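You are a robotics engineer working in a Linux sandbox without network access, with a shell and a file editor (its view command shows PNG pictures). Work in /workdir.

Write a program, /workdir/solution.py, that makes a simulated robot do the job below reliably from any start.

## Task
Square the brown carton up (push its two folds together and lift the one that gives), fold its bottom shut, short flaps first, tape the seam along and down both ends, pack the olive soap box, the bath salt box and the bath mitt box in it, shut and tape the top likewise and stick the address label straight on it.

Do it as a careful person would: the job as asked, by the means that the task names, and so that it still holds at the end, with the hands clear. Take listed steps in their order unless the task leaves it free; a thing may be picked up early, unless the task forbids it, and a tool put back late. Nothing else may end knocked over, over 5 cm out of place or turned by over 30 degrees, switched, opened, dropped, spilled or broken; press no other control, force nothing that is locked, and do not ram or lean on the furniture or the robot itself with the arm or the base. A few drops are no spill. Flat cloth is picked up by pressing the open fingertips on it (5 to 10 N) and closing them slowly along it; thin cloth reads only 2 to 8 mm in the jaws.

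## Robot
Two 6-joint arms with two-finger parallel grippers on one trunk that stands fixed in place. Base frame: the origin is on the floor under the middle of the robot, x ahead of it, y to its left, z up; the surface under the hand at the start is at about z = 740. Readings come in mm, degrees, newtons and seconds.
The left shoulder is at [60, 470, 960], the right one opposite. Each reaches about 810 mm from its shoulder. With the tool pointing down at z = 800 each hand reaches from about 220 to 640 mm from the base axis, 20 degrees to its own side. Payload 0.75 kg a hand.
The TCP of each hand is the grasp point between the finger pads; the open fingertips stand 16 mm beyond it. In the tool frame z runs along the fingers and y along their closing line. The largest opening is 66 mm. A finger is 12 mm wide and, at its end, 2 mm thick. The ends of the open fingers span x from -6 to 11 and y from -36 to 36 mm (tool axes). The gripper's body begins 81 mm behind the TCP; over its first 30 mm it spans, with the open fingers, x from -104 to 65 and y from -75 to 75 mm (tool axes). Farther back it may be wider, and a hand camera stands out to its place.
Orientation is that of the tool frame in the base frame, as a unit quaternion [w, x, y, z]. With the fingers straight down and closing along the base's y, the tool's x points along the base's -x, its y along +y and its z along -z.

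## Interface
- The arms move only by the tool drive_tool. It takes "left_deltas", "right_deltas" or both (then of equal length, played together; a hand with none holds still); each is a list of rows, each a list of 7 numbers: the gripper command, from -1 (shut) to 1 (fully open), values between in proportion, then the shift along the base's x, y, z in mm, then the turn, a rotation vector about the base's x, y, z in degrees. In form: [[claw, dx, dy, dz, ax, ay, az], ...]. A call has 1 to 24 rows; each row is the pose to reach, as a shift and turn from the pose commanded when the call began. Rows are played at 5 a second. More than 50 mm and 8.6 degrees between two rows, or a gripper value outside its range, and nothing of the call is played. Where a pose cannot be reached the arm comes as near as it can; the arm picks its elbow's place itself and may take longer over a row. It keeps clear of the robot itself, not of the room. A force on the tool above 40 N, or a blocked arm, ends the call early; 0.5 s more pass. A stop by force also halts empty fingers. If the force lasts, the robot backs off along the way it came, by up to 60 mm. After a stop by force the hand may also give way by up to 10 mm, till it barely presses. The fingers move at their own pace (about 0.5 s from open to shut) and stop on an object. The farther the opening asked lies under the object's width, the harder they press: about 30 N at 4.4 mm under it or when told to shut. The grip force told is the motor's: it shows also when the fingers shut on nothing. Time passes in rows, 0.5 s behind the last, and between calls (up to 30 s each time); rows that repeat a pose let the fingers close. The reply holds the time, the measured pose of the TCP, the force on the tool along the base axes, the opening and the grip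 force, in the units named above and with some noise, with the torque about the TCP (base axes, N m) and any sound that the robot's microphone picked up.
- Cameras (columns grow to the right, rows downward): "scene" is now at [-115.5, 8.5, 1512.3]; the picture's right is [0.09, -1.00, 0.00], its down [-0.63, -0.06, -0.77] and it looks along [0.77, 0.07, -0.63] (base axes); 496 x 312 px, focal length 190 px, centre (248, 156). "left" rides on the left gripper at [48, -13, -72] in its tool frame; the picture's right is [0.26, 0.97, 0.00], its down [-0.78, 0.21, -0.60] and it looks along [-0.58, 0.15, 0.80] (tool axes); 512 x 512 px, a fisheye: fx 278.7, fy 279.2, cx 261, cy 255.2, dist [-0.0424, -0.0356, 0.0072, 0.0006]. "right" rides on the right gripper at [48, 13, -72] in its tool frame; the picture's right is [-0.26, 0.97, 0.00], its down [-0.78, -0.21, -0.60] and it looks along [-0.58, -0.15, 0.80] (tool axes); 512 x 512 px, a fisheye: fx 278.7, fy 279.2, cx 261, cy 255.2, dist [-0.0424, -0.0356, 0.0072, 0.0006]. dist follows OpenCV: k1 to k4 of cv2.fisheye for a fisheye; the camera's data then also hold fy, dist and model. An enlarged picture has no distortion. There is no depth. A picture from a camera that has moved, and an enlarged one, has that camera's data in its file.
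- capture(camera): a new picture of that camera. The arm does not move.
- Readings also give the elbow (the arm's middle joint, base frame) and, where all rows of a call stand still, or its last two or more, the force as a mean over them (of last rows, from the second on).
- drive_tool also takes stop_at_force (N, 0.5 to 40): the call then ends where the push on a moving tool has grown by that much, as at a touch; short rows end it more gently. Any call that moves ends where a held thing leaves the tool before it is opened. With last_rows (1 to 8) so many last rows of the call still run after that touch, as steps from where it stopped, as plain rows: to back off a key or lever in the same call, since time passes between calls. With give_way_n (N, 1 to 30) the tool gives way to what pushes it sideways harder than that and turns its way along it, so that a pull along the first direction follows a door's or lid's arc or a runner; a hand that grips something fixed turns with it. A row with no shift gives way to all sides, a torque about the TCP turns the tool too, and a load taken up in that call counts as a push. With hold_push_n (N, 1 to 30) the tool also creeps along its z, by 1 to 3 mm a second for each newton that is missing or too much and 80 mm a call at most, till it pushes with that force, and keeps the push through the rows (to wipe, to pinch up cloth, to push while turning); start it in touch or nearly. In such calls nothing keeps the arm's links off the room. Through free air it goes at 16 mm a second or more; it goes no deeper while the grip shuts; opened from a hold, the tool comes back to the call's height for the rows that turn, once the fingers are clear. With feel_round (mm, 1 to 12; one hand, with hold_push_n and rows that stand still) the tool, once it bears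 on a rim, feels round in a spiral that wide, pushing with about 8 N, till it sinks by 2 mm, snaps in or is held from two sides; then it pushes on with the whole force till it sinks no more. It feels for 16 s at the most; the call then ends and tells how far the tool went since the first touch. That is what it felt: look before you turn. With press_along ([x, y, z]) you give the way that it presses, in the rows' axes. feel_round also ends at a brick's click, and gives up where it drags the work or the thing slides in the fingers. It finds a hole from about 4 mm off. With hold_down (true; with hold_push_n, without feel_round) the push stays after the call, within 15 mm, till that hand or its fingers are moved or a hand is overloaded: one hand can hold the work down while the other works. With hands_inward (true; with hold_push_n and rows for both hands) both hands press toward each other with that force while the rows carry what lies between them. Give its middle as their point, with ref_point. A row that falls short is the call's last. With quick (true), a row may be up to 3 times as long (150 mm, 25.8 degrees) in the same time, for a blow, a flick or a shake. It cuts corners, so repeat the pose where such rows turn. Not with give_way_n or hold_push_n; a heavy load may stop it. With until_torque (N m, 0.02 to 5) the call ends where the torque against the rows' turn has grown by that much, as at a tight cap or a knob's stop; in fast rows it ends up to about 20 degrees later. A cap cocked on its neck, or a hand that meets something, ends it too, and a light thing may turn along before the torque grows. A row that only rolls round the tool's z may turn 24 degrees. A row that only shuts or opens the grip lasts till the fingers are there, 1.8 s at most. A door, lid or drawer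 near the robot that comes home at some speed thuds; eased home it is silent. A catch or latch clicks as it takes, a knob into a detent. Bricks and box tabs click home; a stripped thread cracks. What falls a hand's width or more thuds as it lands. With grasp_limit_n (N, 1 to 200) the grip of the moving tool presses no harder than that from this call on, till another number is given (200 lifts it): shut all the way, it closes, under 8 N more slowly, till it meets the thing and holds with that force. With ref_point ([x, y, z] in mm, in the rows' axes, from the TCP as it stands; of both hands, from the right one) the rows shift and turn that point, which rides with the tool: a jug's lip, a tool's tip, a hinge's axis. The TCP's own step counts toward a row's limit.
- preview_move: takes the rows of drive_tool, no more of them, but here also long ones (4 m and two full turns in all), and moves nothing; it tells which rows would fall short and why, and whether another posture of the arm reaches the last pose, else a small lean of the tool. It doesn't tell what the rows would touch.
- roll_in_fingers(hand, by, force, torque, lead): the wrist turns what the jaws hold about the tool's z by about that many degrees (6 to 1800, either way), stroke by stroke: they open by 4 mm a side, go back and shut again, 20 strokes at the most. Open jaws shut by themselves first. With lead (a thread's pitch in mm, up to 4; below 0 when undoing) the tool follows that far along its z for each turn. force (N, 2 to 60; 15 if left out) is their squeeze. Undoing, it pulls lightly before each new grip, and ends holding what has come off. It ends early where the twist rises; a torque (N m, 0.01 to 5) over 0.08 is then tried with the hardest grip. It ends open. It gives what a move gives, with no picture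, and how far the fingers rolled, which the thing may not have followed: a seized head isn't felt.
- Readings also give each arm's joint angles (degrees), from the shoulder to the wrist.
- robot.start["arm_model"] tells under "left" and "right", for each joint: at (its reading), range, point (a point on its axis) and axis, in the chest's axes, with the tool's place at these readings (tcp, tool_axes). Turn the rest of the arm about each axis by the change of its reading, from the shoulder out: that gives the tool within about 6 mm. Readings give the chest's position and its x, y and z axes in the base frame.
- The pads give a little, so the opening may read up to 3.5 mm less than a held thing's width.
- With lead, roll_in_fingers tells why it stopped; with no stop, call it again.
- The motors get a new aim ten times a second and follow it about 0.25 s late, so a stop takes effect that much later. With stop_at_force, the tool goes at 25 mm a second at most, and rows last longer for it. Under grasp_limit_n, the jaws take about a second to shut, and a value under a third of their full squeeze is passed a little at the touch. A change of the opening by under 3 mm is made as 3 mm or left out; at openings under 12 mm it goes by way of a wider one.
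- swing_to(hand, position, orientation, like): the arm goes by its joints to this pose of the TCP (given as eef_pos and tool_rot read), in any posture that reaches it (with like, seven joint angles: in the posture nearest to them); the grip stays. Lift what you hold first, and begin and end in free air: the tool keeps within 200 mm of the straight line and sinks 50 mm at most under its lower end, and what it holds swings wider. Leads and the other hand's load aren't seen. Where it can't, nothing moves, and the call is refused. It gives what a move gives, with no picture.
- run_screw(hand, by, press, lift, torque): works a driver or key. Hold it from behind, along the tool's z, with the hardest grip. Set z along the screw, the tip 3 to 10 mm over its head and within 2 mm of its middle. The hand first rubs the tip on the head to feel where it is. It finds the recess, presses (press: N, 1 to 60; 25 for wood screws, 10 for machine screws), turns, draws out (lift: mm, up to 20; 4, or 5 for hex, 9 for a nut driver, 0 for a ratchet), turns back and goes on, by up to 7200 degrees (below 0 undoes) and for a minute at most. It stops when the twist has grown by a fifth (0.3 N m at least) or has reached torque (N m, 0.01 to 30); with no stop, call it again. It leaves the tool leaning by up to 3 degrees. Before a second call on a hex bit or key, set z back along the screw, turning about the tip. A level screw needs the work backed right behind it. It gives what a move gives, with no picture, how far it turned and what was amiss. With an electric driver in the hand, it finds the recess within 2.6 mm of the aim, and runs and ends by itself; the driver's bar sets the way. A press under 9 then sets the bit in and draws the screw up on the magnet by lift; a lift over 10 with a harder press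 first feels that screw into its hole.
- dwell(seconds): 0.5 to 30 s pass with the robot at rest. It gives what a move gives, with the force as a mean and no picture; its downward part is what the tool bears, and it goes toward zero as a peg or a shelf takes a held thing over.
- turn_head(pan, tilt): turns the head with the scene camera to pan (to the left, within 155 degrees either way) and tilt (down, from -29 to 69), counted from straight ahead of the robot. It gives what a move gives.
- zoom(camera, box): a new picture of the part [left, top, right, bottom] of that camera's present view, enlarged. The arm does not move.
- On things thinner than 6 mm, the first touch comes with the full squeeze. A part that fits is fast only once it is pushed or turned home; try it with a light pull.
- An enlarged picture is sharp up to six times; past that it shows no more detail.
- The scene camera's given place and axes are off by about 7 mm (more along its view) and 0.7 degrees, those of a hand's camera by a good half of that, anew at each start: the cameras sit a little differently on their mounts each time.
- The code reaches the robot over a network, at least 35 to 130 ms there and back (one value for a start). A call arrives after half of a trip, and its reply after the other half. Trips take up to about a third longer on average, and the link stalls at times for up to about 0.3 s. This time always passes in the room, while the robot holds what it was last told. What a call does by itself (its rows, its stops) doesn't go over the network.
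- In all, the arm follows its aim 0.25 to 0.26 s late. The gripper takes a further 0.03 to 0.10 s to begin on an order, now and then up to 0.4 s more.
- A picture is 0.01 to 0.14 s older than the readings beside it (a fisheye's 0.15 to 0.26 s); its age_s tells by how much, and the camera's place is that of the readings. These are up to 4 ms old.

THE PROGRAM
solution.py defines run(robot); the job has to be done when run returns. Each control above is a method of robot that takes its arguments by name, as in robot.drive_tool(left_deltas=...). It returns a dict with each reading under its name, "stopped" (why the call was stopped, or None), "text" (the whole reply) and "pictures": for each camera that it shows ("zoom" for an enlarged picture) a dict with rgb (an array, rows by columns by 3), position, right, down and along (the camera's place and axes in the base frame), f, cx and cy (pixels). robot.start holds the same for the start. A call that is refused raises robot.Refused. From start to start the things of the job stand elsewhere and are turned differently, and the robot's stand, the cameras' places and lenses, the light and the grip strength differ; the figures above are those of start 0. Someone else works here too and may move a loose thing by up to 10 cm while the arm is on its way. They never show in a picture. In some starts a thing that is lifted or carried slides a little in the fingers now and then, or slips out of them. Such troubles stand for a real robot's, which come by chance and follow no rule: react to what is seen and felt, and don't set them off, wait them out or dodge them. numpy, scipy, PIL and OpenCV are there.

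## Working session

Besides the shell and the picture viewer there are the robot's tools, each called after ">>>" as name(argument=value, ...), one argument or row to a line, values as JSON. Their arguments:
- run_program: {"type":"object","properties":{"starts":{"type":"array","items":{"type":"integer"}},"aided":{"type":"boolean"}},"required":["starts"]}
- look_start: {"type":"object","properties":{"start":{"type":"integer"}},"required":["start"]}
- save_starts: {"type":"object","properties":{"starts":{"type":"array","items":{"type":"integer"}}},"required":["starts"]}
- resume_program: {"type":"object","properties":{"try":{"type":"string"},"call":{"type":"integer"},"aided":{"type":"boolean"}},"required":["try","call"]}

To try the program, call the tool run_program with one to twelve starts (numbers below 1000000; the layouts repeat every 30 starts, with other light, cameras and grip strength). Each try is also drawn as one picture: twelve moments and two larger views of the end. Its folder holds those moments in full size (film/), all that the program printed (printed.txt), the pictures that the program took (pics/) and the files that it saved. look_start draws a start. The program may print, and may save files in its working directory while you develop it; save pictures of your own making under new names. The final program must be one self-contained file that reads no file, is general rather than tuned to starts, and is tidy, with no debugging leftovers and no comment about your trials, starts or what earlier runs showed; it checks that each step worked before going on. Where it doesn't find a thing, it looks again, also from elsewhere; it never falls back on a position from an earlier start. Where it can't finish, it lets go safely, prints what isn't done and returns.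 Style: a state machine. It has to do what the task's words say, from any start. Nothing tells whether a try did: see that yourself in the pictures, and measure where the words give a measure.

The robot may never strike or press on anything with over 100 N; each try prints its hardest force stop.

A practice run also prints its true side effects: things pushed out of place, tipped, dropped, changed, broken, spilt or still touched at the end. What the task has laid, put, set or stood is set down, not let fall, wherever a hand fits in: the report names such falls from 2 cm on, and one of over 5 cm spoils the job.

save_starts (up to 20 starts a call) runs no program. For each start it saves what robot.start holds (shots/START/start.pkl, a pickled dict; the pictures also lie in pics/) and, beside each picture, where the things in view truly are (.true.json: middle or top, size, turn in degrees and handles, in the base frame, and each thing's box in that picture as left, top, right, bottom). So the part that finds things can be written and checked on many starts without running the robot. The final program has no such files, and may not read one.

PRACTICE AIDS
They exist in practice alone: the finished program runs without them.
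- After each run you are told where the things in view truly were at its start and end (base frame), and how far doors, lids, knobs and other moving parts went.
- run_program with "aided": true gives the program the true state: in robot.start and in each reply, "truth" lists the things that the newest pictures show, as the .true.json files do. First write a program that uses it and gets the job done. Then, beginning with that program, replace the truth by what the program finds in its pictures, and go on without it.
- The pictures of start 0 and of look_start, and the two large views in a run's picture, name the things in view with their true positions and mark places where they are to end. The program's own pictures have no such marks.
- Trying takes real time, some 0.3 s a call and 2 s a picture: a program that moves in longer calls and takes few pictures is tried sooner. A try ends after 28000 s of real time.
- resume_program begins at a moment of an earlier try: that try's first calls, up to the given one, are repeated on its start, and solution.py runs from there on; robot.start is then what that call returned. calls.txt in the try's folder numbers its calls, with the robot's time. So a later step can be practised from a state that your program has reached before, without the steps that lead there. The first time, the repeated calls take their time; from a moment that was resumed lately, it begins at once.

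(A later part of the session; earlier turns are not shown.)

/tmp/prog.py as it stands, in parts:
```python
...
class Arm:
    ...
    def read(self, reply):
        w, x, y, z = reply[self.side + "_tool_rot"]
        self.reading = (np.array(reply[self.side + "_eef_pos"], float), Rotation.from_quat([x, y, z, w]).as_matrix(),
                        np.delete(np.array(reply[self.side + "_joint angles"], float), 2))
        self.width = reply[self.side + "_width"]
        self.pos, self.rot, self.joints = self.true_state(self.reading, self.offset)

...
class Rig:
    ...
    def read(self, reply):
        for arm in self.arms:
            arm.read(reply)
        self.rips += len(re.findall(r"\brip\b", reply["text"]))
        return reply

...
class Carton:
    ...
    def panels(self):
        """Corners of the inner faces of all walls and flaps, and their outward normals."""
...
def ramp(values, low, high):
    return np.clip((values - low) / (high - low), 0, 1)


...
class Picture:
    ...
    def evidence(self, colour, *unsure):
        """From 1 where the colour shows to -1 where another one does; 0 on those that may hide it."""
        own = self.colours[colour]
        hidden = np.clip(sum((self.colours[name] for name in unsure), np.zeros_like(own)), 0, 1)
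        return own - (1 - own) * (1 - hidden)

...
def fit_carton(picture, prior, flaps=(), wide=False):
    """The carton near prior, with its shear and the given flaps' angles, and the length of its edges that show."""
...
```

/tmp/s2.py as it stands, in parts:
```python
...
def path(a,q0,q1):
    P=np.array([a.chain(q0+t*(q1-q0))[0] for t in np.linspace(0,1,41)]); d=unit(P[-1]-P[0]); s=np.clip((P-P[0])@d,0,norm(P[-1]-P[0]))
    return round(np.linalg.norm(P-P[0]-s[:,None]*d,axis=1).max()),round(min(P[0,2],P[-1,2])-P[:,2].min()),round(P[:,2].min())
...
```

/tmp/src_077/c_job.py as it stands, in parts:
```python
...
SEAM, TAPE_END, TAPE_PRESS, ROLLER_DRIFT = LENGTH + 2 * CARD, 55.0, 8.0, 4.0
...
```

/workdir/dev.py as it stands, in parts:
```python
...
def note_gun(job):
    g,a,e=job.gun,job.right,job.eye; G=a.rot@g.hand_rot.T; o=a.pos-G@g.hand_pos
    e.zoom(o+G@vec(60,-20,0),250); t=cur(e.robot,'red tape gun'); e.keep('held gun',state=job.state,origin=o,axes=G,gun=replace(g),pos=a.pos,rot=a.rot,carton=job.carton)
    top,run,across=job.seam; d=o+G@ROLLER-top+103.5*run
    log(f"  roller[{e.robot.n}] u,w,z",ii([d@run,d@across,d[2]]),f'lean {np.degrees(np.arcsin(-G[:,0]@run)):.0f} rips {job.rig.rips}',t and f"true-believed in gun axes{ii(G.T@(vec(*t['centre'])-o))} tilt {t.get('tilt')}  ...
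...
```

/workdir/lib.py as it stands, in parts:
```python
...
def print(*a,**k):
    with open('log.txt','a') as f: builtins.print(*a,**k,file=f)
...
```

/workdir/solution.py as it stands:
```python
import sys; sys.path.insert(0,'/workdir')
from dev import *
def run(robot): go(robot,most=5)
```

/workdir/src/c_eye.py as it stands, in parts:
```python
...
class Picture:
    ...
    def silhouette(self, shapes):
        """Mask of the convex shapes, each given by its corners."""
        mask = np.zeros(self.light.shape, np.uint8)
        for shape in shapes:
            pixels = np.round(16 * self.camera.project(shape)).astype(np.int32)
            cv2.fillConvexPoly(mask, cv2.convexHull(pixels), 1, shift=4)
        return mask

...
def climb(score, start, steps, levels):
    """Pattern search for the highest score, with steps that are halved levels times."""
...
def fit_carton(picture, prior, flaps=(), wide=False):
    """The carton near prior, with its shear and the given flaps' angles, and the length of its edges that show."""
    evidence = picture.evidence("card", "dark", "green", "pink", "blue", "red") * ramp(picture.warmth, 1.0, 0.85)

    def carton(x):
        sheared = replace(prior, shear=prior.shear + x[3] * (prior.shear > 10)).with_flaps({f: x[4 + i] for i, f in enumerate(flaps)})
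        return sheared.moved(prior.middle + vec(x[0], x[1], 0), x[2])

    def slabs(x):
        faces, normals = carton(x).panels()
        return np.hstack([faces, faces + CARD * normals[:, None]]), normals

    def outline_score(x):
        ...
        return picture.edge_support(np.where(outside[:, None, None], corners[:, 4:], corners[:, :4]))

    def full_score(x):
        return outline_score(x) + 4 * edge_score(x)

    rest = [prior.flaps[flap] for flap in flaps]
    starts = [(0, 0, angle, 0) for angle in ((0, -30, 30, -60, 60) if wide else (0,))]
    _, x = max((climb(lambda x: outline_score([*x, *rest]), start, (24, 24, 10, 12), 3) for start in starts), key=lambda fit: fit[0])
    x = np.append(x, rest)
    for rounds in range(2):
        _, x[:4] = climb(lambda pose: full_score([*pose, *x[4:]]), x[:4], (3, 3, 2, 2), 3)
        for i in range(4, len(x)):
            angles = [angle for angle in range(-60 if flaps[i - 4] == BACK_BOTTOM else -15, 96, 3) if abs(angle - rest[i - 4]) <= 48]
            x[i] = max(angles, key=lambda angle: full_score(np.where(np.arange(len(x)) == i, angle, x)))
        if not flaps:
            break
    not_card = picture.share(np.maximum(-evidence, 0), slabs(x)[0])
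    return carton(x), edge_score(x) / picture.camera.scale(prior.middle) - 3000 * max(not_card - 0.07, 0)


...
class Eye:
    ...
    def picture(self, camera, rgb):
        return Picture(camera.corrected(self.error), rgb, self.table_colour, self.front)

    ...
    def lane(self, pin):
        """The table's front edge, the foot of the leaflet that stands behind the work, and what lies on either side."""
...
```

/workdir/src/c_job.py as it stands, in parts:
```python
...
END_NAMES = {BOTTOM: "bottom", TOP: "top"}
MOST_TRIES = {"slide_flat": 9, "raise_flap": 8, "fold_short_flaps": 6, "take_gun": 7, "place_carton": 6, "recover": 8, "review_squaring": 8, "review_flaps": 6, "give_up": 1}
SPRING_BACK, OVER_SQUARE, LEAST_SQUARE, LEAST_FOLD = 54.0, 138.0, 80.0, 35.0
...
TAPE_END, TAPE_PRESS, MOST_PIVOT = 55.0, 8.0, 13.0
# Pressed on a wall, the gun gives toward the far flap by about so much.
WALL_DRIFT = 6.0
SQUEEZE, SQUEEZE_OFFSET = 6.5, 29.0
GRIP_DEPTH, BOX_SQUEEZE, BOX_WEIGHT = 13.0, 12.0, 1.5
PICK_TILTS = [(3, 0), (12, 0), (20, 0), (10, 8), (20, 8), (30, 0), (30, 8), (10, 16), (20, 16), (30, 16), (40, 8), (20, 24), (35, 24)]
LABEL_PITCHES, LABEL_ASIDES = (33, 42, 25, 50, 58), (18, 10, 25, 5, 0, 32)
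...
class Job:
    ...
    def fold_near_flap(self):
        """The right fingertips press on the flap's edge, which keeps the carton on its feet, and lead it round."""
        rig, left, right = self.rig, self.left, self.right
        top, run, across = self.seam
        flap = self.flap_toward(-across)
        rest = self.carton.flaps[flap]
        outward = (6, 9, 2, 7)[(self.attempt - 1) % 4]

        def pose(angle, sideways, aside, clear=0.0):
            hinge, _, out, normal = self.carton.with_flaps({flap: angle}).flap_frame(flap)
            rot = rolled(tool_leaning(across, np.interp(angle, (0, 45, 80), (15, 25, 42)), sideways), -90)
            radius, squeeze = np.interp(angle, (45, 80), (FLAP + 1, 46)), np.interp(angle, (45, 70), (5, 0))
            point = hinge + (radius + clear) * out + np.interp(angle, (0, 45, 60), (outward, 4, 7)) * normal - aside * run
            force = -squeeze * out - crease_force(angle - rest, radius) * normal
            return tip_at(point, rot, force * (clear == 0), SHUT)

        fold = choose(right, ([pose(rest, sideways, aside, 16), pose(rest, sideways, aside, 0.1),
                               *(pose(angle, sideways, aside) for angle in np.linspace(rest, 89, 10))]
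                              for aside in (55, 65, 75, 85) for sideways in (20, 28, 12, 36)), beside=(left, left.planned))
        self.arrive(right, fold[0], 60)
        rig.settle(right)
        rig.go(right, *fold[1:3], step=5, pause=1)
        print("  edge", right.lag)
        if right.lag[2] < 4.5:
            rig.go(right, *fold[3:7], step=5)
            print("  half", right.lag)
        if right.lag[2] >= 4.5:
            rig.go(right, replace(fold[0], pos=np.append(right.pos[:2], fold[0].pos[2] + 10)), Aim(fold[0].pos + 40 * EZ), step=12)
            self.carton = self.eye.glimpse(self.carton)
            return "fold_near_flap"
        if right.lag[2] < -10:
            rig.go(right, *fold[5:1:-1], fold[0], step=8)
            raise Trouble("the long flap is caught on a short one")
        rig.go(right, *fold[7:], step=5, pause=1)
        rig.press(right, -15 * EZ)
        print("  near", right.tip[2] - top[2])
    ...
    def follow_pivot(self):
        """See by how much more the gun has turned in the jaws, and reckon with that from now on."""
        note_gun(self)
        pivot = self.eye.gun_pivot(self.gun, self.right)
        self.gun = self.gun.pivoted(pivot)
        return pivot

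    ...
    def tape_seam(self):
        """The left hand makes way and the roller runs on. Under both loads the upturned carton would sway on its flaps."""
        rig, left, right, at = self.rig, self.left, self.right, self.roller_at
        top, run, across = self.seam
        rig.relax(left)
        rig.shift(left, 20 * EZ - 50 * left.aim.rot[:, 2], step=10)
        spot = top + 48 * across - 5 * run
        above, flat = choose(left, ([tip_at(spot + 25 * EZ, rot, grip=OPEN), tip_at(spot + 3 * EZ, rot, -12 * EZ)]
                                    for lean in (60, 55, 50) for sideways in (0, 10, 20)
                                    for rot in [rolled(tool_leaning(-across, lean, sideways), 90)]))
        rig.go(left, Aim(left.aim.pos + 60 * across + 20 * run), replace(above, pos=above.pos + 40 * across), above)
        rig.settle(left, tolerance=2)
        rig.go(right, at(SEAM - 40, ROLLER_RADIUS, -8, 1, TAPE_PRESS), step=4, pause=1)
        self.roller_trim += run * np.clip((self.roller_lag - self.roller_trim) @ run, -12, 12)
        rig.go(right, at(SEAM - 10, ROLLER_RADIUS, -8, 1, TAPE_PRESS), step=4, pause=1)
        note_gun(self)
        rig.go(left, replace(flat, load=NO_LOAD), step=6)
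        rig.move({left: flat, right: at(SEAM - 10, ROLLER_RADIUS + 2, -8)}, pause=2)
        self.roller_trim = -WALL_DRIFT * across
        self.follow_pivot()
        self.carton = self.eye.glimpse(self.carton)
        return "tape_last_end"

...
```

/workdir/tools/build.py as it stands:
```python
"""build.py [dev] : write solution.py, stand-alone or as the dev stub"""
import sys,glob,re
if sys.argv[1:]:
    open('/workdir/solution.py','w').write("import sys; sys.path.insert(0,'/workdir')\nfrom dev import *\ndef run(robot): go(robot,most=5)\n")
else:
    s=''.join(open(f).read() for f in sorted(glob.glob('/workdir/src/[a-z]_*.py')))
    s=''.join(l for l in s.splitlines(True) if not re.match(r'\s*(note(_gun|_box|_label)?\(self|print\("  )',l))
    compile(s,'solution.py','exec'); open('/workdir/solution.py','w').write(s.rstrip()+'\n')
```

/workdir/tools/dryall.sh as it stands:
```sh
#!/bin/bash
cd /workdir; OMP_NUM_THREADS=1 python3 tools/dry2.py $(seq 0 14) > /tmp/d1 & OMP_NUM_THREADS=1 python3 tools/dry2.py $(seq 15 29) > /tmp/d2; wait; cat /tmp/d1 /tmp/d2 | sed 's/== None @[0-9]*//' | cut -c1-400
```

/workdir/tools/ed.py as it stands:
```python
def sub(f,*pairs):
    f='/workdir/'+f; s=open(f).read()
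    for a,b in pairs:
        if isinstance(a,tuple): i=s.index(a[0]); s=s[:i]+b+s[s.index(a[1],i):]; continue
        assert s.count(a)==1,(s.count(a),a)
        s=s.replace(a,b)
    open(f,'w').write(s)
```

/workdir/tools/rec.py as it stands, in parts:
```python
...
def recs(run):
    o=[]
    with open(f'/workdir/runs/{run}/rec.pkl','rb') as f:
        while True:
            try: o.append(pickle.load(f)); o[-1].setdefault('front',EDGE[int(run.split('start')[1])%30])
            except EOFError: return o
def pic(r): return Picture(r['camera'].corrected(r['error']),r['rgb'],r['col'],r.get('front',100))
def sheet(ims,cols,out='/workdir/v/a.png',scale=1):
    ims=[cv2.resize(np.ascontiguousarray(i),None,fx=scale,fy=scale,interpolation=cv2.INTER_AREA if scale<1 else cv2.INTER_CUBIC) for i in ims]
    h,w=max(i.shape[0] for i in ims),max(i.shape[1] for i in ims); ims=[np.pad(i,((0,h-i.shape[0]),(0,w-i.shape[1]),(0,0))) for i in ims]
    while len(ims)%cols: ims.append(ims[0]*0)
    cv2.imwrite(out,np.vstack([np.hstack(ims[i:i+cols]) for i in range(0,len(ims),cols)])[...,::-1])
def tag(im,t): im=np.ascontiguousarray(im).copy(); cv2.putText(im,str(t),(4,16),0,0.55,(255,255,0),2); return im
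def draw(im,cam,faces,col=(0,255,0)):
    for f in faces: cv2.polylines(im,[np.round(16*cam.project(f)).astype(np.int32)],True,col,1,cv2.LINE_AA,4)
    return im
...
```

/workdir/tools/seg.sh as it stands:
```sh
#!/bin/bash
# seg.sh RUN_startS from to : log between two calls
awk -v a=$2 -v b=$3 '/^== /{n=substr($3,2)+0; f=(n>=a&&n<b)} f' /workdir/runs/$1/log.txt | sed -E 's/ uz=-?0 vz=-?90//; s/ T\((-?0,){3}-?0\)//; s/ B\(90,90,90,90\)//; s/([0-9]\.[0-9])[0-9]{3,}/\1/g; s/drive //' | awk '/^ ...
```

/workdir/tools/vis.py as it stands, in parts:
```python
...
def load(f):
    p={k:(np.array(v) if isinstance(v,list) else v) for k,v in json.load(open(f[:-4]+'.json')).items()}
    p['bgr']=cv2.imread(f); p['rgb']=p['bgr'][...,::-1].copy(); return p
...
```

```bash
cd /workdir && cat > /tmp/ev.py <<'E'
import sys; sys.path.insert(0,'/workdir/tools')
from rec import *
ims=[]
for run,call in [('083_start22',211),('083_start22',241),('081_start27',241),('083_start1',196),('081_start21',389),('081_start54',262)]:
    r=[r for r in recs(run) if r['call']==call and r['kind']=='glimpse'][0]; p=pic(r)
    c,e=fit_carton(p,r['prior'],r['flaps'])
    ev=p.evidence("card", "dark", "green", "pink", "blue", "red") * ramp(p.warmth, 1.0, 0.85)
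    im=np.dstack([np.clip(r['rgb'][...,k]*0.55+(ev*110 if k==0 else 0)+(-ev*60 if k==2 else 0),0,255) for k in range(3)]).astype(np.uint8)
    draw(im,p.camera,c.panels()[0]); ims.append(tag(im,f'{run[2:]}@{call}'))
sheet(ims,3,scale=0.9)
E
python3 /tmp/ev.py
```

```text
(no output)
```

View /workdir/v/a.png

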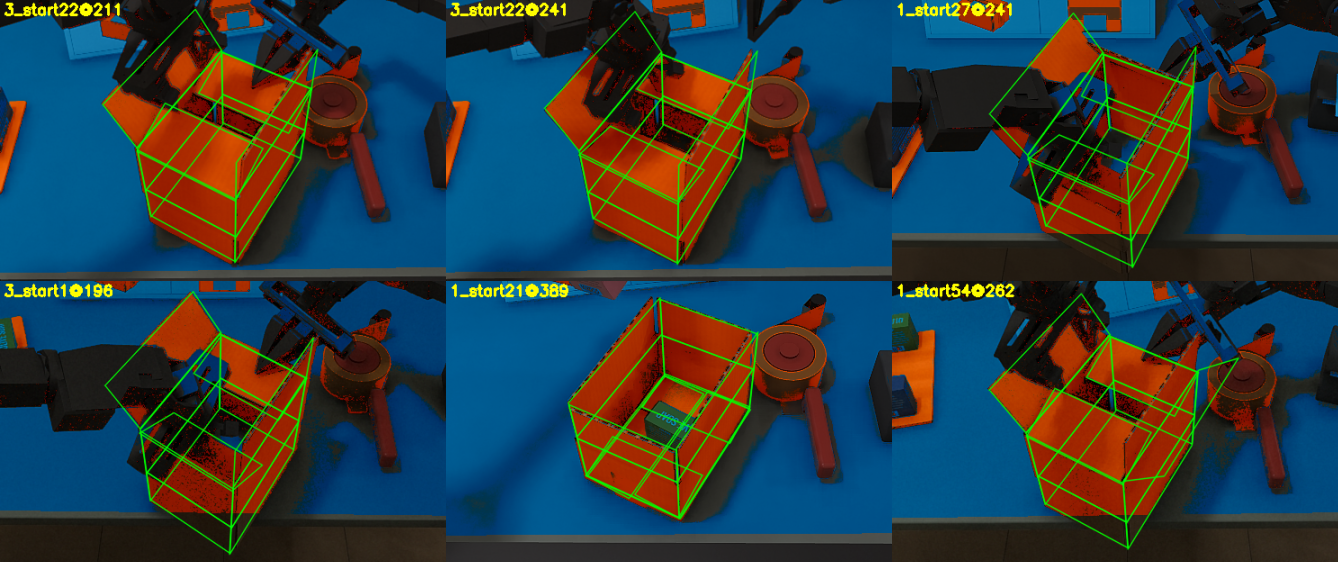

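```bash
cd /workdir && cp src/c_eye.py /tmp/c_eye_a.py && python3 - <<'E'
import sys; sys.path.insert(0,'/workdir/tools')
from ed import sub
sub('src/c_eye.py',
('''    x = np.append(x, rest)
    for rounds in range(2):
        _, x[:4] = climb(lambda pose: full_score([*pose, *x[4:]]), x[:4], (3, 3, 2, 2), 3)
''','''    x = np.append(x, rest)
    for rounds in range(2):
        _, x[:4] = max((climb(lambda pose: full_score([*pose, *x[4:]]), start, (3, 3, 2, 2), 3) for start in (x[:4], np.zeros(4))), key=lambda fit: fit[0])
'''))
E
python3 tools/evalfit.py; cp src/c_eye.py /tmp/c_eye_b.py; python3 - <<'E'
import sys; sys.path.insert(0,'/workdir/tools')
from ed import sub
sub('src/c_eye.py',
('''* ramp(picture.warmth, 1.0, 0.85)
''','''* ramp(picture.warmth, 1.0, 0.85)
    g=picture.lane.gun; evidence=np.minimum(evidence,1-picture.silhouette([g.origin+ROLL_SHAPE@g.axes.T, g.origin+(ROLL_SHAPE-30*EX)@g.axes.T,g.origin+np.vstack([ROLLER_FRONT,ROLL+vec(0,30,0),vec(150,20,0),vec(150,-60,0)])@g.axes.T])).astype(np.float32)
'''))
E
python3 tools/evalfit.py
```

```text
('glimpse', 'fold_near_flap') 29 old [ 2.9  9.4 52.9] new [ 2.8  5.2 22.7] prior [ 3.7 10.  38.2] edges 523.0
('glimpse', 'hand_over') 47 old [ 2.4  8.1 57.9] new [2.5 4.8 7.3] prior [ 3.5 12.6 57.9] edges 428.0
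('glimpse', 'hold_flaps') 24 old [2.  3.1 5.2] new [2.  3.1 5.2] prior [2.7 5.4 6.1] edges 469.0
('glimpse', 'place_carton') 22 old [ 3.4  8.8 17.7] new [ 3.3  4.7 17.7] prior [ 4.3  8.5 20.4] edges 329.0
('glimpse', 'set_box_in') 19 old [3.5 6.2 7.9] new [3.6 6.  7.9] prior [3.8 5.6 7.9] edges 600.0
('glimpse', 'tape_seam') 25 old [3.1 5.3 8.6] new [2.1 4.3 4.7] prior [ 9.4 16.2 26.4] edges 487.0
[('1/21', 389, 8, 8), ('1/27', 241, 18, 18), ('1/54', 262, 2, 7), ('3/22', 241, 9, 10), ('3/22', 251, 53, 23)]
('glimpse', 'fold_near_flap') 29 old [ 2.9  9.4 52.9] new [ 2.8  5.2 22.7] prior [ 3.7 10.  38.2] edges 523.0
('glimpse', 'hand_over') 47 old [ 2.4  8.1 57.9] new [2.5 4.8 7.3] prior [ 3.5 12.6 57.9] edges 428.0
('glimpse', 'hold_flaps') 24 old [2.  3.1 5.2] new [2.  3.1 5.2] prior [2.7 5.4 6.1] edges 469.0
('glimpse', 'place_carton') 22 old [ 3.4  8.8 17.7] new [ 3.3  4.7 17.7] prior [ 4.3  8.5 20.4] edges 329.0
('glimpse', 'set_box_in') 19 old [3.5 6.2 7.9] new [3.6 6.  7.9] prior [3.8 5.6 7.9] edges 600.0
('glimpse', 'tape_seam') 25 old [3.1 5.3 8.6] new [2.1 4.3 4.7] prior [ 9.4 16.2 26.4] edges 487.0
[('1/21', 389, 8, 8), ('1/27', 241, 18, 18), ('1/54', 262, 2, 7), ('3/22', 251, 53, 23)]
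```

```bash
cd /workdir && cp /tmp/c_eye_b.py src/c_eye.py && python3 - <<'E'
import sys; sys.path.insert(0,'/workdir/tools')
from ed import sub
sub('src/c_eye.py',
('''        _, x[:4] = max((climb(lambda pose: full_score([*pose, *x[4:]]), start, (3, 3, 2, 2), 3) for start in (x[:4], np.zeros(4))), key=lambda fit: fit[0])
''','''        fits = [climb(lambda pose: full_score([*pose, *x[4:]]), start, (3, 3, 2, 2), 3) for start in (x[:4], np.zeros(4))]
        _, x[:4] = max(fits, key=lambda fit: fit[0])
'''),
('''    evidence = picture.evidence("card", "dark", "green", "pink", "blue", "red") * ramp(picture.warmth, 1.0, 0.85)
''','''    not_tape = ramp(picture.warmth, 1.0, 0.85)
    evidence = picture.evidence("card", "dark", "green", "pink", "blue", "red") * not_tape
'''))
sub('src/c_job.py',
("outward = (6, 9, 2, 7)[(self.attempt - 1) % 4]","outward = (6, 9, 2, -3, 13)[(self.attempt - 1) % 5]"),
("        if right.lag[2] < 4.5:\n","        if right.lag[2] < 3:\n"),
("        if right.lag[2] >= 4.5:\n","        if right.lag[2] >= 3:\n"),
('"fold_short_flaps": 6,','"fold_short_flaps": 6, "fold_near_flap": 7,'),
(('''        rig.go(right, at(SEAM - 40, ROLLER_RADIUS, -8, 1, TAPE_PRESS), step=4, pause=1)
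''','''        note_gun(self)
        rig.go(left, replace(flat'''),'''        for along in np.arange(SEAM - 50, SEAM + 5, 6):
            rig.go(right, at(along, ROLLER_RADIUS, -8, 1, TAPE_PRESS), step=4, pause=1)
            if along - (self.roller_lag - self.roller_trim) @ run + PRYING * max(right.width - HANDLE, 0) > SEAM - 24:
                break
'''),
("right: at(SEAM - 10, ROLLER_RADIUS + 2, -8)}","right: at(SEAM - 18, ROLLER_RADIUS + 2, -8)}"),
("WALL_DRIFT = 6.0\n","WALL_DRIFT = 6.0\n# The roller runs ahead by so much for each millimetre that the gun's handle pries the jaws apart.\nHANDLE, PRYING = 22.0, 15.0\n"),
)
E
sed -n '/def tape_seam/,/def tape_last_end/p' src/c_job.py | tail -16; tools/seg.sh 083_start20 365 420; grep -h -B3 -A2 -E "force|stopped" runs/083_start{27,1}/log.txt | cut -c1-200
```

```text
                                    for rot in [rolled(tool_leaning(-across, lean, sideways), 90)]))
        rig.go(left, Aim(left.aim.pos + 60 * across + 20 * run), replace(above, pos=above.pos + 40 * across), above)
        rig.settle(left, tolerance=2)
        for along in np.arange(SEAM - 50, SEAM + 5, 6):
            rig.go(right, at(along, ROLLER_RADIUS, -8, 1, TAPE_PRESS), step=4, pause=1)
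            if along - (self.roller_lag - self.roller_trim) @ run + PRYING * max(right.width - HANDLE, 0) > SEAM - 24:
                break
        note_gun(self)
        rig.go(left, replace(flat, load=NO_LOAD), step=6)
        rig.move({left: flat, right: at(SEAM - 18, ROLLER_RADIUS + 2, -8)}, pause=2)
        self.roller_trim = -WALL_DRIFT * across
        self.follow_pivot()
        self.carton = self.eye.glimpse(self.carton)
        return "tape_last_end"

    def tape_last_end(self):
set_box_in@371:  e739  glim[372] mid(362,23,790) u-28 th=90  ERR(-2,0,-1) yaw-180 th1 
  conf[373] mid(362,23,790) u-28 th=90  ERR(-2,0,-1) yaw-180 th2 
  box[383] slot,w (59,-20) [750.0, 824.0] yaw 0 tilt 11
  set down 6.0 41.4
[385] L p(396,-29,820) e[ 6.3 -9.   9.3] F(-5,6,0) w54.7 left hand out of reach, approached as far as the arm can: row 1 (row 1: the arm can't take th
!! set box in: a move was stopped (out of reach)
recover@385:review_packing@393:  wide[395] mid(363,21,790) u-29 th=92  err(68,124,0) yaw-0 tilt90
place_carton@397:take_box@397:  mitt box[399] (508,424) 166 err(-2,2) 0
  mitt box[403] (509,423) 167 err(-1,1) 1
set_box_in@410:  e772  glim[411] mid(364,22,790) u-27 th=90  ERR(1,0,-1) yaw-179 th2 
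  conf[412] mid(364,22,790) u-27 th=90  ERR(1,0,-1) yaw-179 th2 
  box[422] slot,w (-46,-2) [755.0, 823.0] yaw 0 tilt 10
  set down 10.0 28.9
  box[427] slot,w (-51,-3) [747.0, 809.0] yaw 1 tilt 0
  look[429] mid(364,22,790) u-27 th=92  err(68,126,0) yaw1 tilt90
[545] drive R p(155,177,910) e[21.1  0.3  9.2] F(-6,3,-1) w23.8 heard: snap, rip
  roller[546] u,w,z (204,2,-36) lean 67 rips 25 true-believed in gun axes(-1,-12,6) tilt 92 w23.8
== cut_tape @546
[547] drive R p(148,172,886) e[-120.5   61.6 -209.3] F(1,-4,-3) w21.8 stopped in row 4 (right hand): the force on the tool passed its limit at 40 N (the readings are from after the stop); the commande
[549] drive L p(414,110,844) e[-7.3  3.3 -6.1] F(2,-2,19) w66.0 R p(252,129,1079) e[-17.   18.6 -15.9] F(0,3,-9) w21.8 heard: snap
  roller[552] u,w,z (-64,-22,46) lean 6 rips 25 true-believed in gun axes(1,-3,-5) tilt 98 w21.8
--
  ss label[557] (484,-431) -99 err(6,0) 0
  plan ((54.0, (58, 18, 90), 1), (54.0, (33, 18, 90), 1))
  ss label[561] (484,-430) -98 err(6,1) 1
[563] drive R p(455,-430,845) e[11.1 -0.5 17.1] F(3,1,5) w0.3 stopped in row 2 (right hand): the force on the tool passed its limit at 40 N (the readings are from after the stop); the commanded pose i
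  label[565] (486,-434,828) yaw -103.0 tilt 0 [815.0, 840.0] tip (462,-425,829) w 0.3 place (364,-21,840) -118
  label[568] (424,-424,945) yaw -99.0 tilt 68 [902.0, 988.0] tip (418,-420,977) w 0.0 place (364,-21,840) -118
```

```bash
cd /workdir && sed -n '/^class Arm/,$p' src/a_base.py
```

```text
class Arm:
    """Kinematics of one arm, and the commands that make up for its sag, friction and softness.

    Poses and joint angles are the true ones, which lie by offset off those that the robot reads.
    """

    def __init__(self, side):
        self.side = side
        self.sign = 1 if side == RIGHT else -1
        self.shoulder = vec(60, -470 * self.sign, 960)
        self.pos = self.rot = self.joints = self.width = self.reading = None
        self.aim = self.planned = self.commanded = self.sent = None
        self.offset, self.drag, self.trim = np.zeros((3, 6))
        self.trunk_due = 6.0

    def read(self, reply):
        w, x, y, z = reply[self.side + "_tool_rot"]
        self.reading = (np.array(reply[self.side + "_eef_pos"], float), Rotation.from_quat([x, y, z, w]).as_matrix(),
                        np.delete(np.array(reply[self.side + "_joint angles"], float), 2))
        self.width = reply[self.side + "_width"]
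        self.pos, self.rot, self.joints = self.true_state(self.reading, self.offset)

    def true_state(self, reading, offset):
        pos, rot, q = reading
        (read_pos, read_rot), (true_pos, true_rot) = self.chain(q)[:2], self.chain(q + offset)[:2]
        return pos + rot @ PAD_MIDDLE + true_pos - read_pos, true_rot @ read_rot.T @ rot, q + offset

    def as_read(self, q):
        return Aim(*self.chain(q - self.offset)[:2])

    def as_sent(self, q):
        read = self.as_read(q)
        return read.pos - read.rot @ PAD_MIDDLE, read.rot

    def nearest_press(self, rot, force):
        """Least x at which the trunk lets the fingertips come down on the table and press there."""
        return next((x for x in range(340, 380, 3)
                     if self.least_bend([tip_at(vec(x - 24, -20, TABLE + 22), rot), tip_at(vec(x, -20, TABLE), rot, -force * EZ)])), 380)

    def adopt_reading(self, grip):
        self.aim = Aim(self.pos, self.rot, grip, NO_LOAD)
        self.planned = self.commanded = self.joints
        self.sent = self.reading[:2]

    def set_offset(self, offset):
        change, self.offset = offset - self.offset, offset
        self.planned, self.commanded = self.planned + change, self.commanded + change
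        self.aim = Aim(*self.chain(self.planned)[:2]).after(self.aim)
        self.pos, self.rot, self.joints = self.true_state(self.reading, offset)

    @property
    def tip(self):
        return self.pos + TIP * self.rot[:, 2]

    @property
    def lag(self):
        return self.aim.pos - self.pos

    def chain(self, q):
        """TCP position and rotation, and each joint's axis and a point on it."""
        base = turn(EZ, self.sign * q[0])
        out, across = base[:, 0], base[:, 1]
        rise, pitch = 90 - ELBOW_OFFSET - q[1], 90 - q[1] - q[2]
        elbow = self.shoulder + UPPER_ARM * (out * cos(rise) + EZ * sin(rise))
        forearm = base @ turn(EY, -pitch) @ turn(EX, self.sign * q[3])
        wrist = elbow + FOREARM * forearm[:, 0]
        rot = forearm @ turn(EY, q[4] + 90) @ turn(EZ, self.sign * q[5])
        axes = np.array([self.sign * EZ, across, across, self.sign * forearm[:, 0], forearm[:, 1],
                         self.sign * rot[:, 2]])
        points = np.array([self.shoulder, self.shoulder, elbow, wrist, wrist, wrist])
        return wrist + rot @ HAND, rot, axes, points

    def solve(self, pos, rot, near=None, flex_sign=1):
        """Joint angles for a pose, or None; the wrist is bent as it is in near, or else by flex_sign."""
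        reach = pos - rot @ HAND - self.shoulder
        span = norm(reach)
        if not 60 < span < UPPER_ARM + FOREARM - 1:
            return None
        lift = math.acos((UPPER_ARM ** 2 + span ** 2 - FOREARM ** 2) / (2 * UPPER_ARM * span))
        bend = math.acos((UPPER_ARM ** 2 + FOREARM ** 2 - span ** 2) / (2 * UPPER_ARM * FOREARM))
        rise = math.degrees(math.asin(reach[2] / span) + lift)
        pitch = rise - 180 + math.degrees(bend)
        local = (turn(EZ, bearing(reach)) @ turn(EY, -pitch)).T @ rot
        options = []
        for side in (flex_sign, -flex_sign):
            flex = side * math.degrees(math.acos(np.clip(local[0, 2], -1, 1)))
            twist = math.degrees(math.atan2(side * local[1, 2], -side * local[2, 2]))
            roll = bearing(((turn(EX, twist) @ turn(EY, flex + 90)).T @ local)[:, 0])
            options.append(vec(self.sign * bearing(reach), 90 - ELBOW_OFFSET - rise,
                               rise + ELBOW_OFFSET - pitch, self.sign * twist, flex, self.sign * roll))
        q = options[0] if near is None else min(options, key=lambda o: abs(wrap(o[3] - near[3])))
        return q if np.all((JOINT_LOW < q - self.offset) & (q - self.offset < JOINT_HIGH)) else None

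    def least_bend(self, aims, flex_sign=1, beside=None):
        """How far the elbow stays bent along aims; 0 if they cannot be followed, or not beside (other arm, its joint angles).

        The robot keeps its hands off itself by its readings, so there has to be room by these as well as in truth.
        """
        others = [(Aim(*beside[0].chain(beside[1])[:2]), beside[0].as_read(beside[1]))] if beside else []
        near, least = None, 180.0
        for aim in filled_in(aims, self.aim):
            q = self.solve(aim.pos, aim.rot, near, flex_sign)
            if q is None or (near is not None and (np.abs(q - near).max() > 60 or q[4] * near[4] < 0)):
                return 0.0
            read, angles = self.as_read(q), q - self.offset
            if min(abs(q[4]), abs(angles[4])) < 7 or max(abs(angles[[3, 5]])) > 167:
                return 0.0
            if min(trunk_gap(aim) + 4, trunk_gap(self.as_read(q + self.yielding(q, aim.load)))) < self.trunk_due or any(
                    min(hand_gap(aim, other) + 8, hand_gap(read, other_read)) < 4 for other, other_read in others):
                return 0.0
            near, least = q, min(least, q[2])
        return least

    def joint_line(self, q):
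        """Aims along the joints' straight way to q; None if that straightens the wrist, dips or nears the trunk."""
        line = [Aim(*self.chain(joints)[:2]) for joints in np.linspace(self.joints, q, math.ceil(np.abs(q - self.joints).max() / 8) + 2)]
        lowest = min(line[0].pos[2], line[-1].pos[2]) - 25
        if q[4] * self.joints[4] > 0 and all(aim.pos[2] > lowest and trunk_gap(aim) > 15 for aim in line[1:-1]):
            return line[1:]

    def halfway(self, aim, q):
        """A high pose on the way to aim, with the wrist turned half the way to q, and its joint angles; or None."""
        middle = (self.joints + q) / 2
        pos, rot = self.chain(middle)[:2]
        height = max(self.pos[2], aim.pos[2], pos[2]) + 30
        for spot in ((self.pos + aim.pos) / 2 + 30 * EX, pos):
            via = replace(aim, pos=np.append(spot[:2], height), rot=rot)
            if (joints := self.solve(via.pos, rot, middle)) is not None:
                return via, joints

    def yielding(self, q, load):
        """How far the joints give under a load."""
        pos, _, axes, points = self.chain(q)
        return (np.cross(axes, pos - points) @ load[:3] + axes @ load[3:]) / JOINT_STIFFNESS

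    def sag_and_friction(self, q):
        _, rot, axes, _ = self.chain(q)
        z, x = axes @ np.cross(EZ, rot[:, 2]), axes @ np.cross(EZ, rot[:, 0])
        upper, fore = sin(q[1] + ELBOW_OFFSET), sin(q[1] + q[2])
        sag = vec(0, 0.948 * upper + 0.78 * fore + 0.132 * z[2] - 0.168, 0.228 * fore + 0.138 * z[2] + 0.168,
                  0.468 * z[3] - 0.048 * x[3] - 0.03, 0.14 * z[4] - 0.077 * x[4] - 0.017, -0.17 * x[5] - 0.02)
        friction = vec(0.13, 0.216 + 0.519 * abs(sag[1]), 0.42, 0.15 + 0.19 * abs(sag[3]), 0.23, 0.14)
        return sag, 0.9 * friction

    def advance(self, aim, q=None):
        """Take aim as the next one, and return the joint angles to command for it."""
        q = self.solve(aim.pos, aim.rot, self.planned) if q is None else q
        if q is None:
            raise Trouble(f"the {self.side} arm cannot reach {np.round(aim.pos)}")
        loaded = q + self.yielding(q, aim.load)
        travel = loaded - self.planned - self.yielding(self.planned, self.aim.load)
        self.drag = np.clip(self.drag + travel / 0.08, -1, 1)
        self.aim, self.planned = aim, q
        sag, friction = self.sag_and_friction(q)
        return loaded - sag + friction * self.drag + self.trim

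    def is_one_row(self, start, end):
        start, end = self.as_read(start), self.as_read(end)
        return norm(end.pos - start.pos) < 45 and norm(turn_between(start.rot, end.rot)) < 7.8

    def deltas(self, rows):
        """Rows of joint angles and grip, in the form that drive_tool takes."""
        (pos, rot), poses = self.sent, [self.as_sent(row[:6]) for row in rows]
        self.commanded, self.sent = rows[-1][:6], poses[-1]
        return [[float(row[6]), *(p - pos).tolist(), *turn_between(rot, r).tolist()] for row, (p, r) in zip(rows, poses)]

    def correct(self):
        """Learn from where the joints have come to rest."""
        q = self.solve(self.pos, self.rot, self.planned)
        error = self.planned - (self.joints if q is None else q)
        for j in np.flatnonzero(np.abs(error) > 0.05):
            if error[j] * self.drag[j] > 0 and abs(self.drag[j]) > 0.5:
                self.trim[j] += np.clip(error[j], -1.5, 1.5)
            else:
                self.drag[j] = 0.8 * np.sign(error[j])


def sample(track, time):
    index = min(max(math.ceil(time - 1e-9), 1), len(track) - 1)
    share = np.clip(index - time, 0, 1)
    return np.append(track[index, :6] + share * (track[index - 1, :6] - track[index, :6]), track[index, 6])


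def eased(tracks, start, end, care):
    """Times along the arms' tracks for one call. A straight elbow that starts abruptly reads as a blow."""
    times = [start, start]
    while times[-1] < end and len(times) < MAX_ROWS + 2:
        rate = 1 / care
        for arm, track in tracks.items():
            before, here, ahead = (sample(track, t)[:6] for t in (times[-2], times[-1], times[-1] + 1))
            step = np.abs(ahead - here) + 1e-9
            speed = max((here[2] - before[2]) * np.sign(ahead[2] - here[2]), 0)
            top_speed = np.interp(here[2], (45, 60, 75, 100), (1.2, 2.4, 4.5, 10)) / care
            rate = min(rate, min(speed + top_speed / 2, top_speed) / step[2], np.min(JOINT_STEP / step))
        while not all(arm.is_one_row(*(sample(track, t)[:6] for t in (times[-1], times[-1] + rate))) for arm, track in tracks.items()):
            rate *= 0.7
        times.append(min(times[-1] + rate, end))
    return times[2:]


class Rig:
    """Both arms of the robot."""

    def __init__(self, robot):
        self.robot = robot
        self.left, self.right = Arm(LEFT), Arm(RIGHT)
        self.rips = 0
        self.read(robot.start)
        for arm in self.arms:
            arm.adopt_reading(jaws(arm.width))

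    @property
    def arms(self):
        return self.left, self.right

    def read(self, reply):
        for arm in self.arms:
            arm.read(reply)
        self.rips += len(re.findall(r"\brip\b", reply["text"]))
        return reply

    def wait(self, seconds):
        parts = math.ceil(seconds / 30)
        for _ in range(parts):
            self.read(self.robot.dwell(seconds=seconds / parts))

    def swing(self, arm, aim, flex_sign=1):
        """Through free air, by the joints."""
        aim = replace(aim.after(arm.aim), grip=arm.aim.grip)
        q = arm.solve(aim.pos, aim.rot, flex_sign=flex_sign)
        if q is None:
            raise Trouble(f"the {arm.side} arm cannot reach {np.round(aim.pos)}")
        self.swing_joints(arm, aim, q)

    def swing_joints(self, arm, aim, q, splits=2):
        """A swing for which the robot finds no way is driven row by row if it stays high, or else made in two halves."""
        arm.trim = np.zeros(6)
        arm.commanded = arm.advance(aim, q)
        arm.sent = pos, rot = arm.as_sent(arm.commanded)
        x, y, z, w = Rotation.from_matrix(rot).as_quat().tolist()
        try:
            stopped = self.read(self.robot.swing_to(hand=arm.side, position=pos.tolist(), orientation=[w, x, y, z],
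                                                    like=np.insert(q - arm.offset, 2, 0).tolist()))["stopped"]
        except self.robot.Refused as refusal:
            stopped = str(refusal)
            arm.adopt_reading(aim.grip)
            print("  refused", arm.joints, q)
            if line := arm.joint_line(q):
                return self.go(arm, *line, aim, swivel=7)
            if splits and (halfway := arm.halfway(aim, q)):
                self.swing_joints(arm, *halfway, splits - 1)
                return self.swing_joints(arm, aim, q, splits - 1)
        if stopped:
            self.give_up(stopped)

    def move(self, routes, step=28.0, swivel=6.0, pause=0, **options):
        """Drive the arms along their waypoints together, in rows of at most step and swivel."""
        routes = {arm: route if isinstance(route, list) else [route] for arm, route in routes.items()}
        rows = {arm: [] for arm in routes}
        for i in range(max(map(len, routes.values()))):
            legs = {arm: (arm.aim, route[min(i, len(route) - 1)].after(arm.aim)) for arm, route in routes.items()}
            count = max(max(norm(b.pos - a.pos) / step, norm(turn_between(a.rot, b.rot)) / swivel,
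                            norm(b.load[:3] - a.load[:3]) / 4, 1) for a, b in legs.values())
            count = math.ceil(count - 1e-6)
            for arm, (a, b) in legs.items():
                for j in range(count):
                    rows[arm].append(np.append(arm.advance(a.toward(b, (j + 1) / count)), b.grip))
        self.play({arm: poses + poses[-1:] * pause for arm, poses in rows.items()}, options)

    def play(self, rows, options, care=1):
        """Send rows of joint angles and grip. After a stop by force, go on more gently, twice at most."""
        tracks = {arm: np.array([np.append(arm.commanded, track[0][6]), *track]) for arm, track in rows.items()}
        end, now = len(next(iter(rows.values()))), 0.0
        while now < end:
            times = eased(tracks, now, end, care)
            deltas = {arm.side + "_deltas": arm.deltas([sample(track, t) for t in times]) for arm, track in tracks.items()}
            reply = self.read(self.robot.drive_tool(**deltas, **options))
            forced = re.search(r"row (\d+).*the force on the tool passed", reply["stopped"] or "")
            if forced and care < 4:
                return self.play(self.remainder(tracks, max(int(times[int(forced[1]) - 1]) - 2, 0)), options, 2 * care)
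            for arm in tracks:
                arm.trunk_due += 3 * bool(re.search(arm.side + " hand out of reach.*body", reply["text"]))
            if reply["stopped"] or "out of reach" in reply["text"]:
                self.give_up(reply["stopped"] or "out of reach")
            now = times[-1]

    def remainder(self, tracks, first):
        """Rows that lead both arms from where they were stopped back onto their tracks."""
        count, rows = len(next(iter(tracks.values()))) - first, {}
        for arm in self.arms:
            rest = tracks[arm][first:] if arm in tracks else np.tile(np.append(arm.commanded, arm.aim.grip), (count, 1))
            rows[arm] = [*np.linspace(np.append(arm.joints, rest[0, 6]), rest[0], 4)[1:-1], *rest]
            arm.commanded, arm.sent = arm.joints, arm.reading[:2]
        return rows

    def give_up(self, reason):
        for arm in self.arms:
            arm.adopt_reading(arm.aim.grip)
        raise Trouble(f"a move was stopped ({reason})")

    def go(self, arm, *route, **options):
        self.move({arm: list(route)}, **options)

    def shift(self, arm, offset, **options):
        self.go(arm, Aim(arm.aim.pos + offset), **options)

    def grip(self, arm, grip, **options):
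        self.go(arm, Aim(grip=grip), pause=4, **options)

    def settle(self, *arms, tolerance=1.0):
        for rounds in range(4):
            astray = [arm for arm in arms if norm(arm.lag) > tolerance]
            if not astray:
                return
            for arm in astray:
                if norm(arm.lag) < 14:
                    arm.correct()
                elif rounds:
                    self.give_up("something is in the way")
            self.move({arm: Aim() for arm in astray})

    def lower(self, arms, most, step=3.0):
        """Sink till the hands, or what they hold, are borne; tells whether it came to that."""
        for _ in range(math.ceil(most / step)):
            before = [arm.pos[2] for arm in arms]
            self.move({arm: Aim(arm.aim.pos - step * EZ) for arm in arms}, pause=1)
            if any(z - arm.pos[2] < 0.35 * step and arm.lag[2] < -3.5 for z, arm in zip(before, arms)):
                return True
        return False

    def press(self, arm, force):
        """Push with the fingertips from where they are."""
        self.go(arm, tip_at(arm.pos + TIP * arm.aim.rot[:, 2], arm.aim.rot, force))

    def relax(self, *arms):
        self.move({arm: Aim(load=NO_LOAD) for arm in arms})
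```

```bash
cd /workdir && grep -n "out of reach" runs/083_start20/printed.txt runs/083_start20/calls.txt | head -3 | cut -c1-500; sed -n 384,387p runs/083_start20/calls.txt | cut -c1-700; grep "\[385\]" runs/083_start20/log.txt; python3 - <<'E'
import sys; sys.path.insert(0,'/workdir/tools')
from rec import *
j=pickle.load(open('/workdir/runs/083_start20/state385.pkl','rb'))
print(j.left.joints,j.left.offset,j.left.reading[2]); print(JOINT_LOW,JOINT_HIGH)
E
```

```text
384 652.5 s drive_tool
385 654.9 s drive_tool
386 660.3 s drive_tool
387 665.8 s drive_tool
[385] drive L p(396,-29,820) e[ 6.3 -9.   9.3] F(-5,6,0) w54.7 left hand out of reach, approached as far as the arm can: row 1 (row 1: the arm can't take that pose from this posture; short by 0.0 mm and 3.0 degrees)
[ 57.   50.6  56.4  -3.1  60.7 -60. ] [ 0.1  0.  -0.4  0.   1.3 -0.4] [ 56.9  50.6  56.8  -3.1  59.4 -59.6]
[-175. -102.   14. -172. -103. -172.] [175.  69. 176. 172. 124. 172.]
```

```bash
cd /workdir && python3 - <<'E'
import sys; sys.path.insert(0,'tools')
from rec import *
ims=[]
for run in ['083_start%d'%s for s in (0,1,7,20,27,54,59)]+['081_start2','081_start40','081_start38']:
    R=recs(run); r=R[-1]; t=[t for t in r['truth'] if t['name']=='address label']; c=[t for t in r['truth'] if t['name']=='brown carton']
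    im=r['rgb']; ims.append(tag(im[:,60:-60],run[2:]))
    print(run,r['kind'],t and (t[0]['centre'],t[0]['yaw'],t[0]['tilt'],t[0]['foot_top_z']), c and c[0]['yaw'])
sheet(ims,4,scale=0.85)
E
```

```text
083_start0 address label ([365.0, -8.0, 840.0], -118.0, 0, [839.0, 841.0]) 152.0
083_start1 address label ([363.0, -23.0, 840.0], -121.0, 0, [839.0, 840.0]) 151.0
083_start7 address label ([366.0, -23.0, 840.0], -117.0, 0, [839.0, 840.0]) 151.0
083_start20 address label ([360.0, -19.0, 840.0], -121.0, 0, [839.0, 840.0]) 151.0
083_start27 address label ([365.0, 26.0, 840.0], -117.0, 0, [839.0, 840.0]) 154.0
083_start54 address label ([359.0, 14.0, 840.0], -118.0, 0, [840.0, 840.0]) 155.0
083_start59 address label ([353.0, -15.0, 840.0], -119.0, 0, [839.0, 840.0]) 151.0
081_start2 address label ([356.0, -18.0, 840.0], -119.0, 0, [839.0, 840.0]) 151.0
081_start40 address label ([359.0, -14.0, 840.0], -121.0, 0, [839.0, 840.0]) 152.0
081_start38 address label ([362.0, -27.0, 840.0], -120.0, 0, [839.0, 841.0]) 150.0
```

View /workdir/v/a.png

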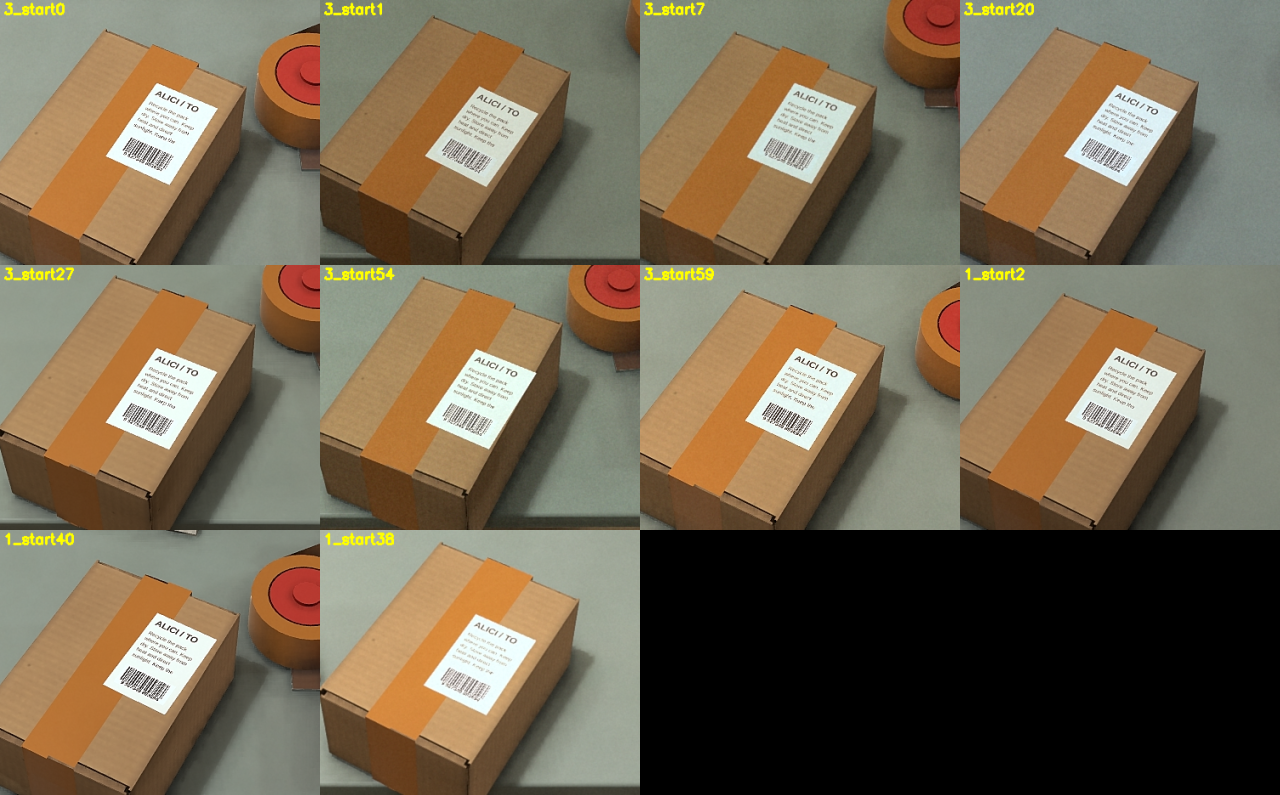

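```bash
cd /workdir; OFF=1 tools/dryall.sh 2>&1 | grep -vE "^[0-9]+ *$" | cut -c1-140 | head -30; python3 tools/build.py; wc -l solution.py; python3 -m pyflakes solution.py 2>&1 | head; grep -n "print(" solution.py; python3 -c "
import random; r=random.Random(20261230); print([r.randrange(1000,1000000) for _ in range(4)])"
```

```text
1   hand_over r>long7;
5 == recover @39  slide_flat C>leaf-4;  slide_flat C>leaf-4;  raise flap: the work is out of the left arm's reach;  raise_flap C>leaf-4;
6   take_gun gap1;  return_gun gap1;  take_gun gap1;  return_gun gap1;
7   take_gun r>carton4;  return_gun r>carton5;
8   take_gun G>feed4;  return_gun G>feed4;  take_gun G>feed4;  return_gun G>feed4;
10   raise_flap r>table6;
11   open_carton r>gun5;
12   turn_over l>mitt4;
17   hand_over r>long7;
18   turn_over r>gun3;
21   hand_over r>long5;  tape_last_end r54;  turn_over r>gun3;
22   raise_flap r>table6;
24   fold_short_flaps r>long5;  fold_near_flap Srh>C(19@13)0;  tape_last_end r54;  fold_short_flaps r>long3;
26   hand_over r>long5;
27   fold_short_flaps r>long5;  fold_near_flap Srh>C(19@13)0;  tape_last_end r54;  fold_short_flaps r>long3;
2333 solution.py
python3.13: No module named pyflakes
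1320:            print(f"{state.replace('_', ' ')}: {trouble}")
1368:        print("Not done: " + ", ".join(self.doubtful + self.to_do))
[770562, 202029, 595219, 895488]
```

```bash
cd /workdir && cat > tools/lint.py <<'E'
"""lint.py: undefined / unused names in solution.py"""
import ast,builtins,re,symtable,collections
src=open('/workdir/solution.py').read(); tree=ast.parse(src); g={}; exec(compile(src,'s','exec'),g)
def walk(t):
    for s in t.get_symbols():
        if s.is_global() and s.is_referenced() and s.get_name() not in g and not hasattr(builtins,s.get_name()): print('undefined',t.get_name(),s.get_name())
        if t.get_type()=='function' and s.is_local() and not s.is_parameter() and not s.is_referenced() and s.get_name()!='_' and not any(s.get_name() in [x.get_name() for x in c.get_symbols() if x.is_free()] for c in t.get_children()): print('unused local',t.get_name(),s.get_name())
    for c in t.get_children(): walk(c)
walk(symtable.symtable(src,'s','exec'))
words=collections.Counter(re.findall(r'[A-Za-z_]\w*',src))
names=[n.name for n in ast.walk(tree) if isinstance(n,(ast.FunctionDef,ast.ClassDef))]+[k for k in g if not k.startswith('__')]
print('used once',sorted({n for n in names if words[n]<2}-{'run'}))
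print('long lines',sum(len(l)>140 for l in src.split('\n')),'max',max(map(len,src.split('\n'))))
E
python3 tools/lint.py; sed -n 1,30p solution.py
```

```text
undefined top x
undefined top y
undefined top side
undefined top z
undefined top dx
undefined top dy
undefined top dz
undefined top angle
undefined top back
unused local deltas pos
unused local deltas rot
unused local eased arm
unused local move i
unused local corners across
unused local outline steps
unused local turning_places spot
unused local fingertips near
unused local fit_carton rounds
unused local calibrate reach
unused local calibrate good
unused local residuals width
unused local lying_guesses lying
unused local review_turn spot
unused local review_turn direction
unused local slide_flat spot
unused local slide_flat drop
unused local slide_flat pull
unused local genexpr tilt
unused local genexpr roll
unused local genexpr aside
unused local genexpr tilt
unused local short_fold inward
unused local hand_over before
unused local genexpr shift
unused local genexpr sideways
unused local take_label laying
unused local genexpr route
unused local genexpr rot
used once []
long lines 11 max 194
"""Squares a flat carton, tapes its bottom, packs three boxes, tapes its top and labels it.

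Millimetres, degrees and newtons throughout, in the robot's base frame.
"""
import itertools
import math
import re
from collections import Counter
from contextlib import suppress
from dataclasses import dataclass, field, replace
from functools import cached_property

import cv2
import numpy as np
from scipy.optimize import least_squares
from scipy.spatial.transform import Rotation

# ---------------------------------------------------------------- geometry

EX, EY, EZ = np.eye(3)
LEFT, RIGHT = "left", "right"


class Trouble(Exception):
    """A step cannot be done as things stand."""


def vec(*values):
    return np.array(values, float)
```

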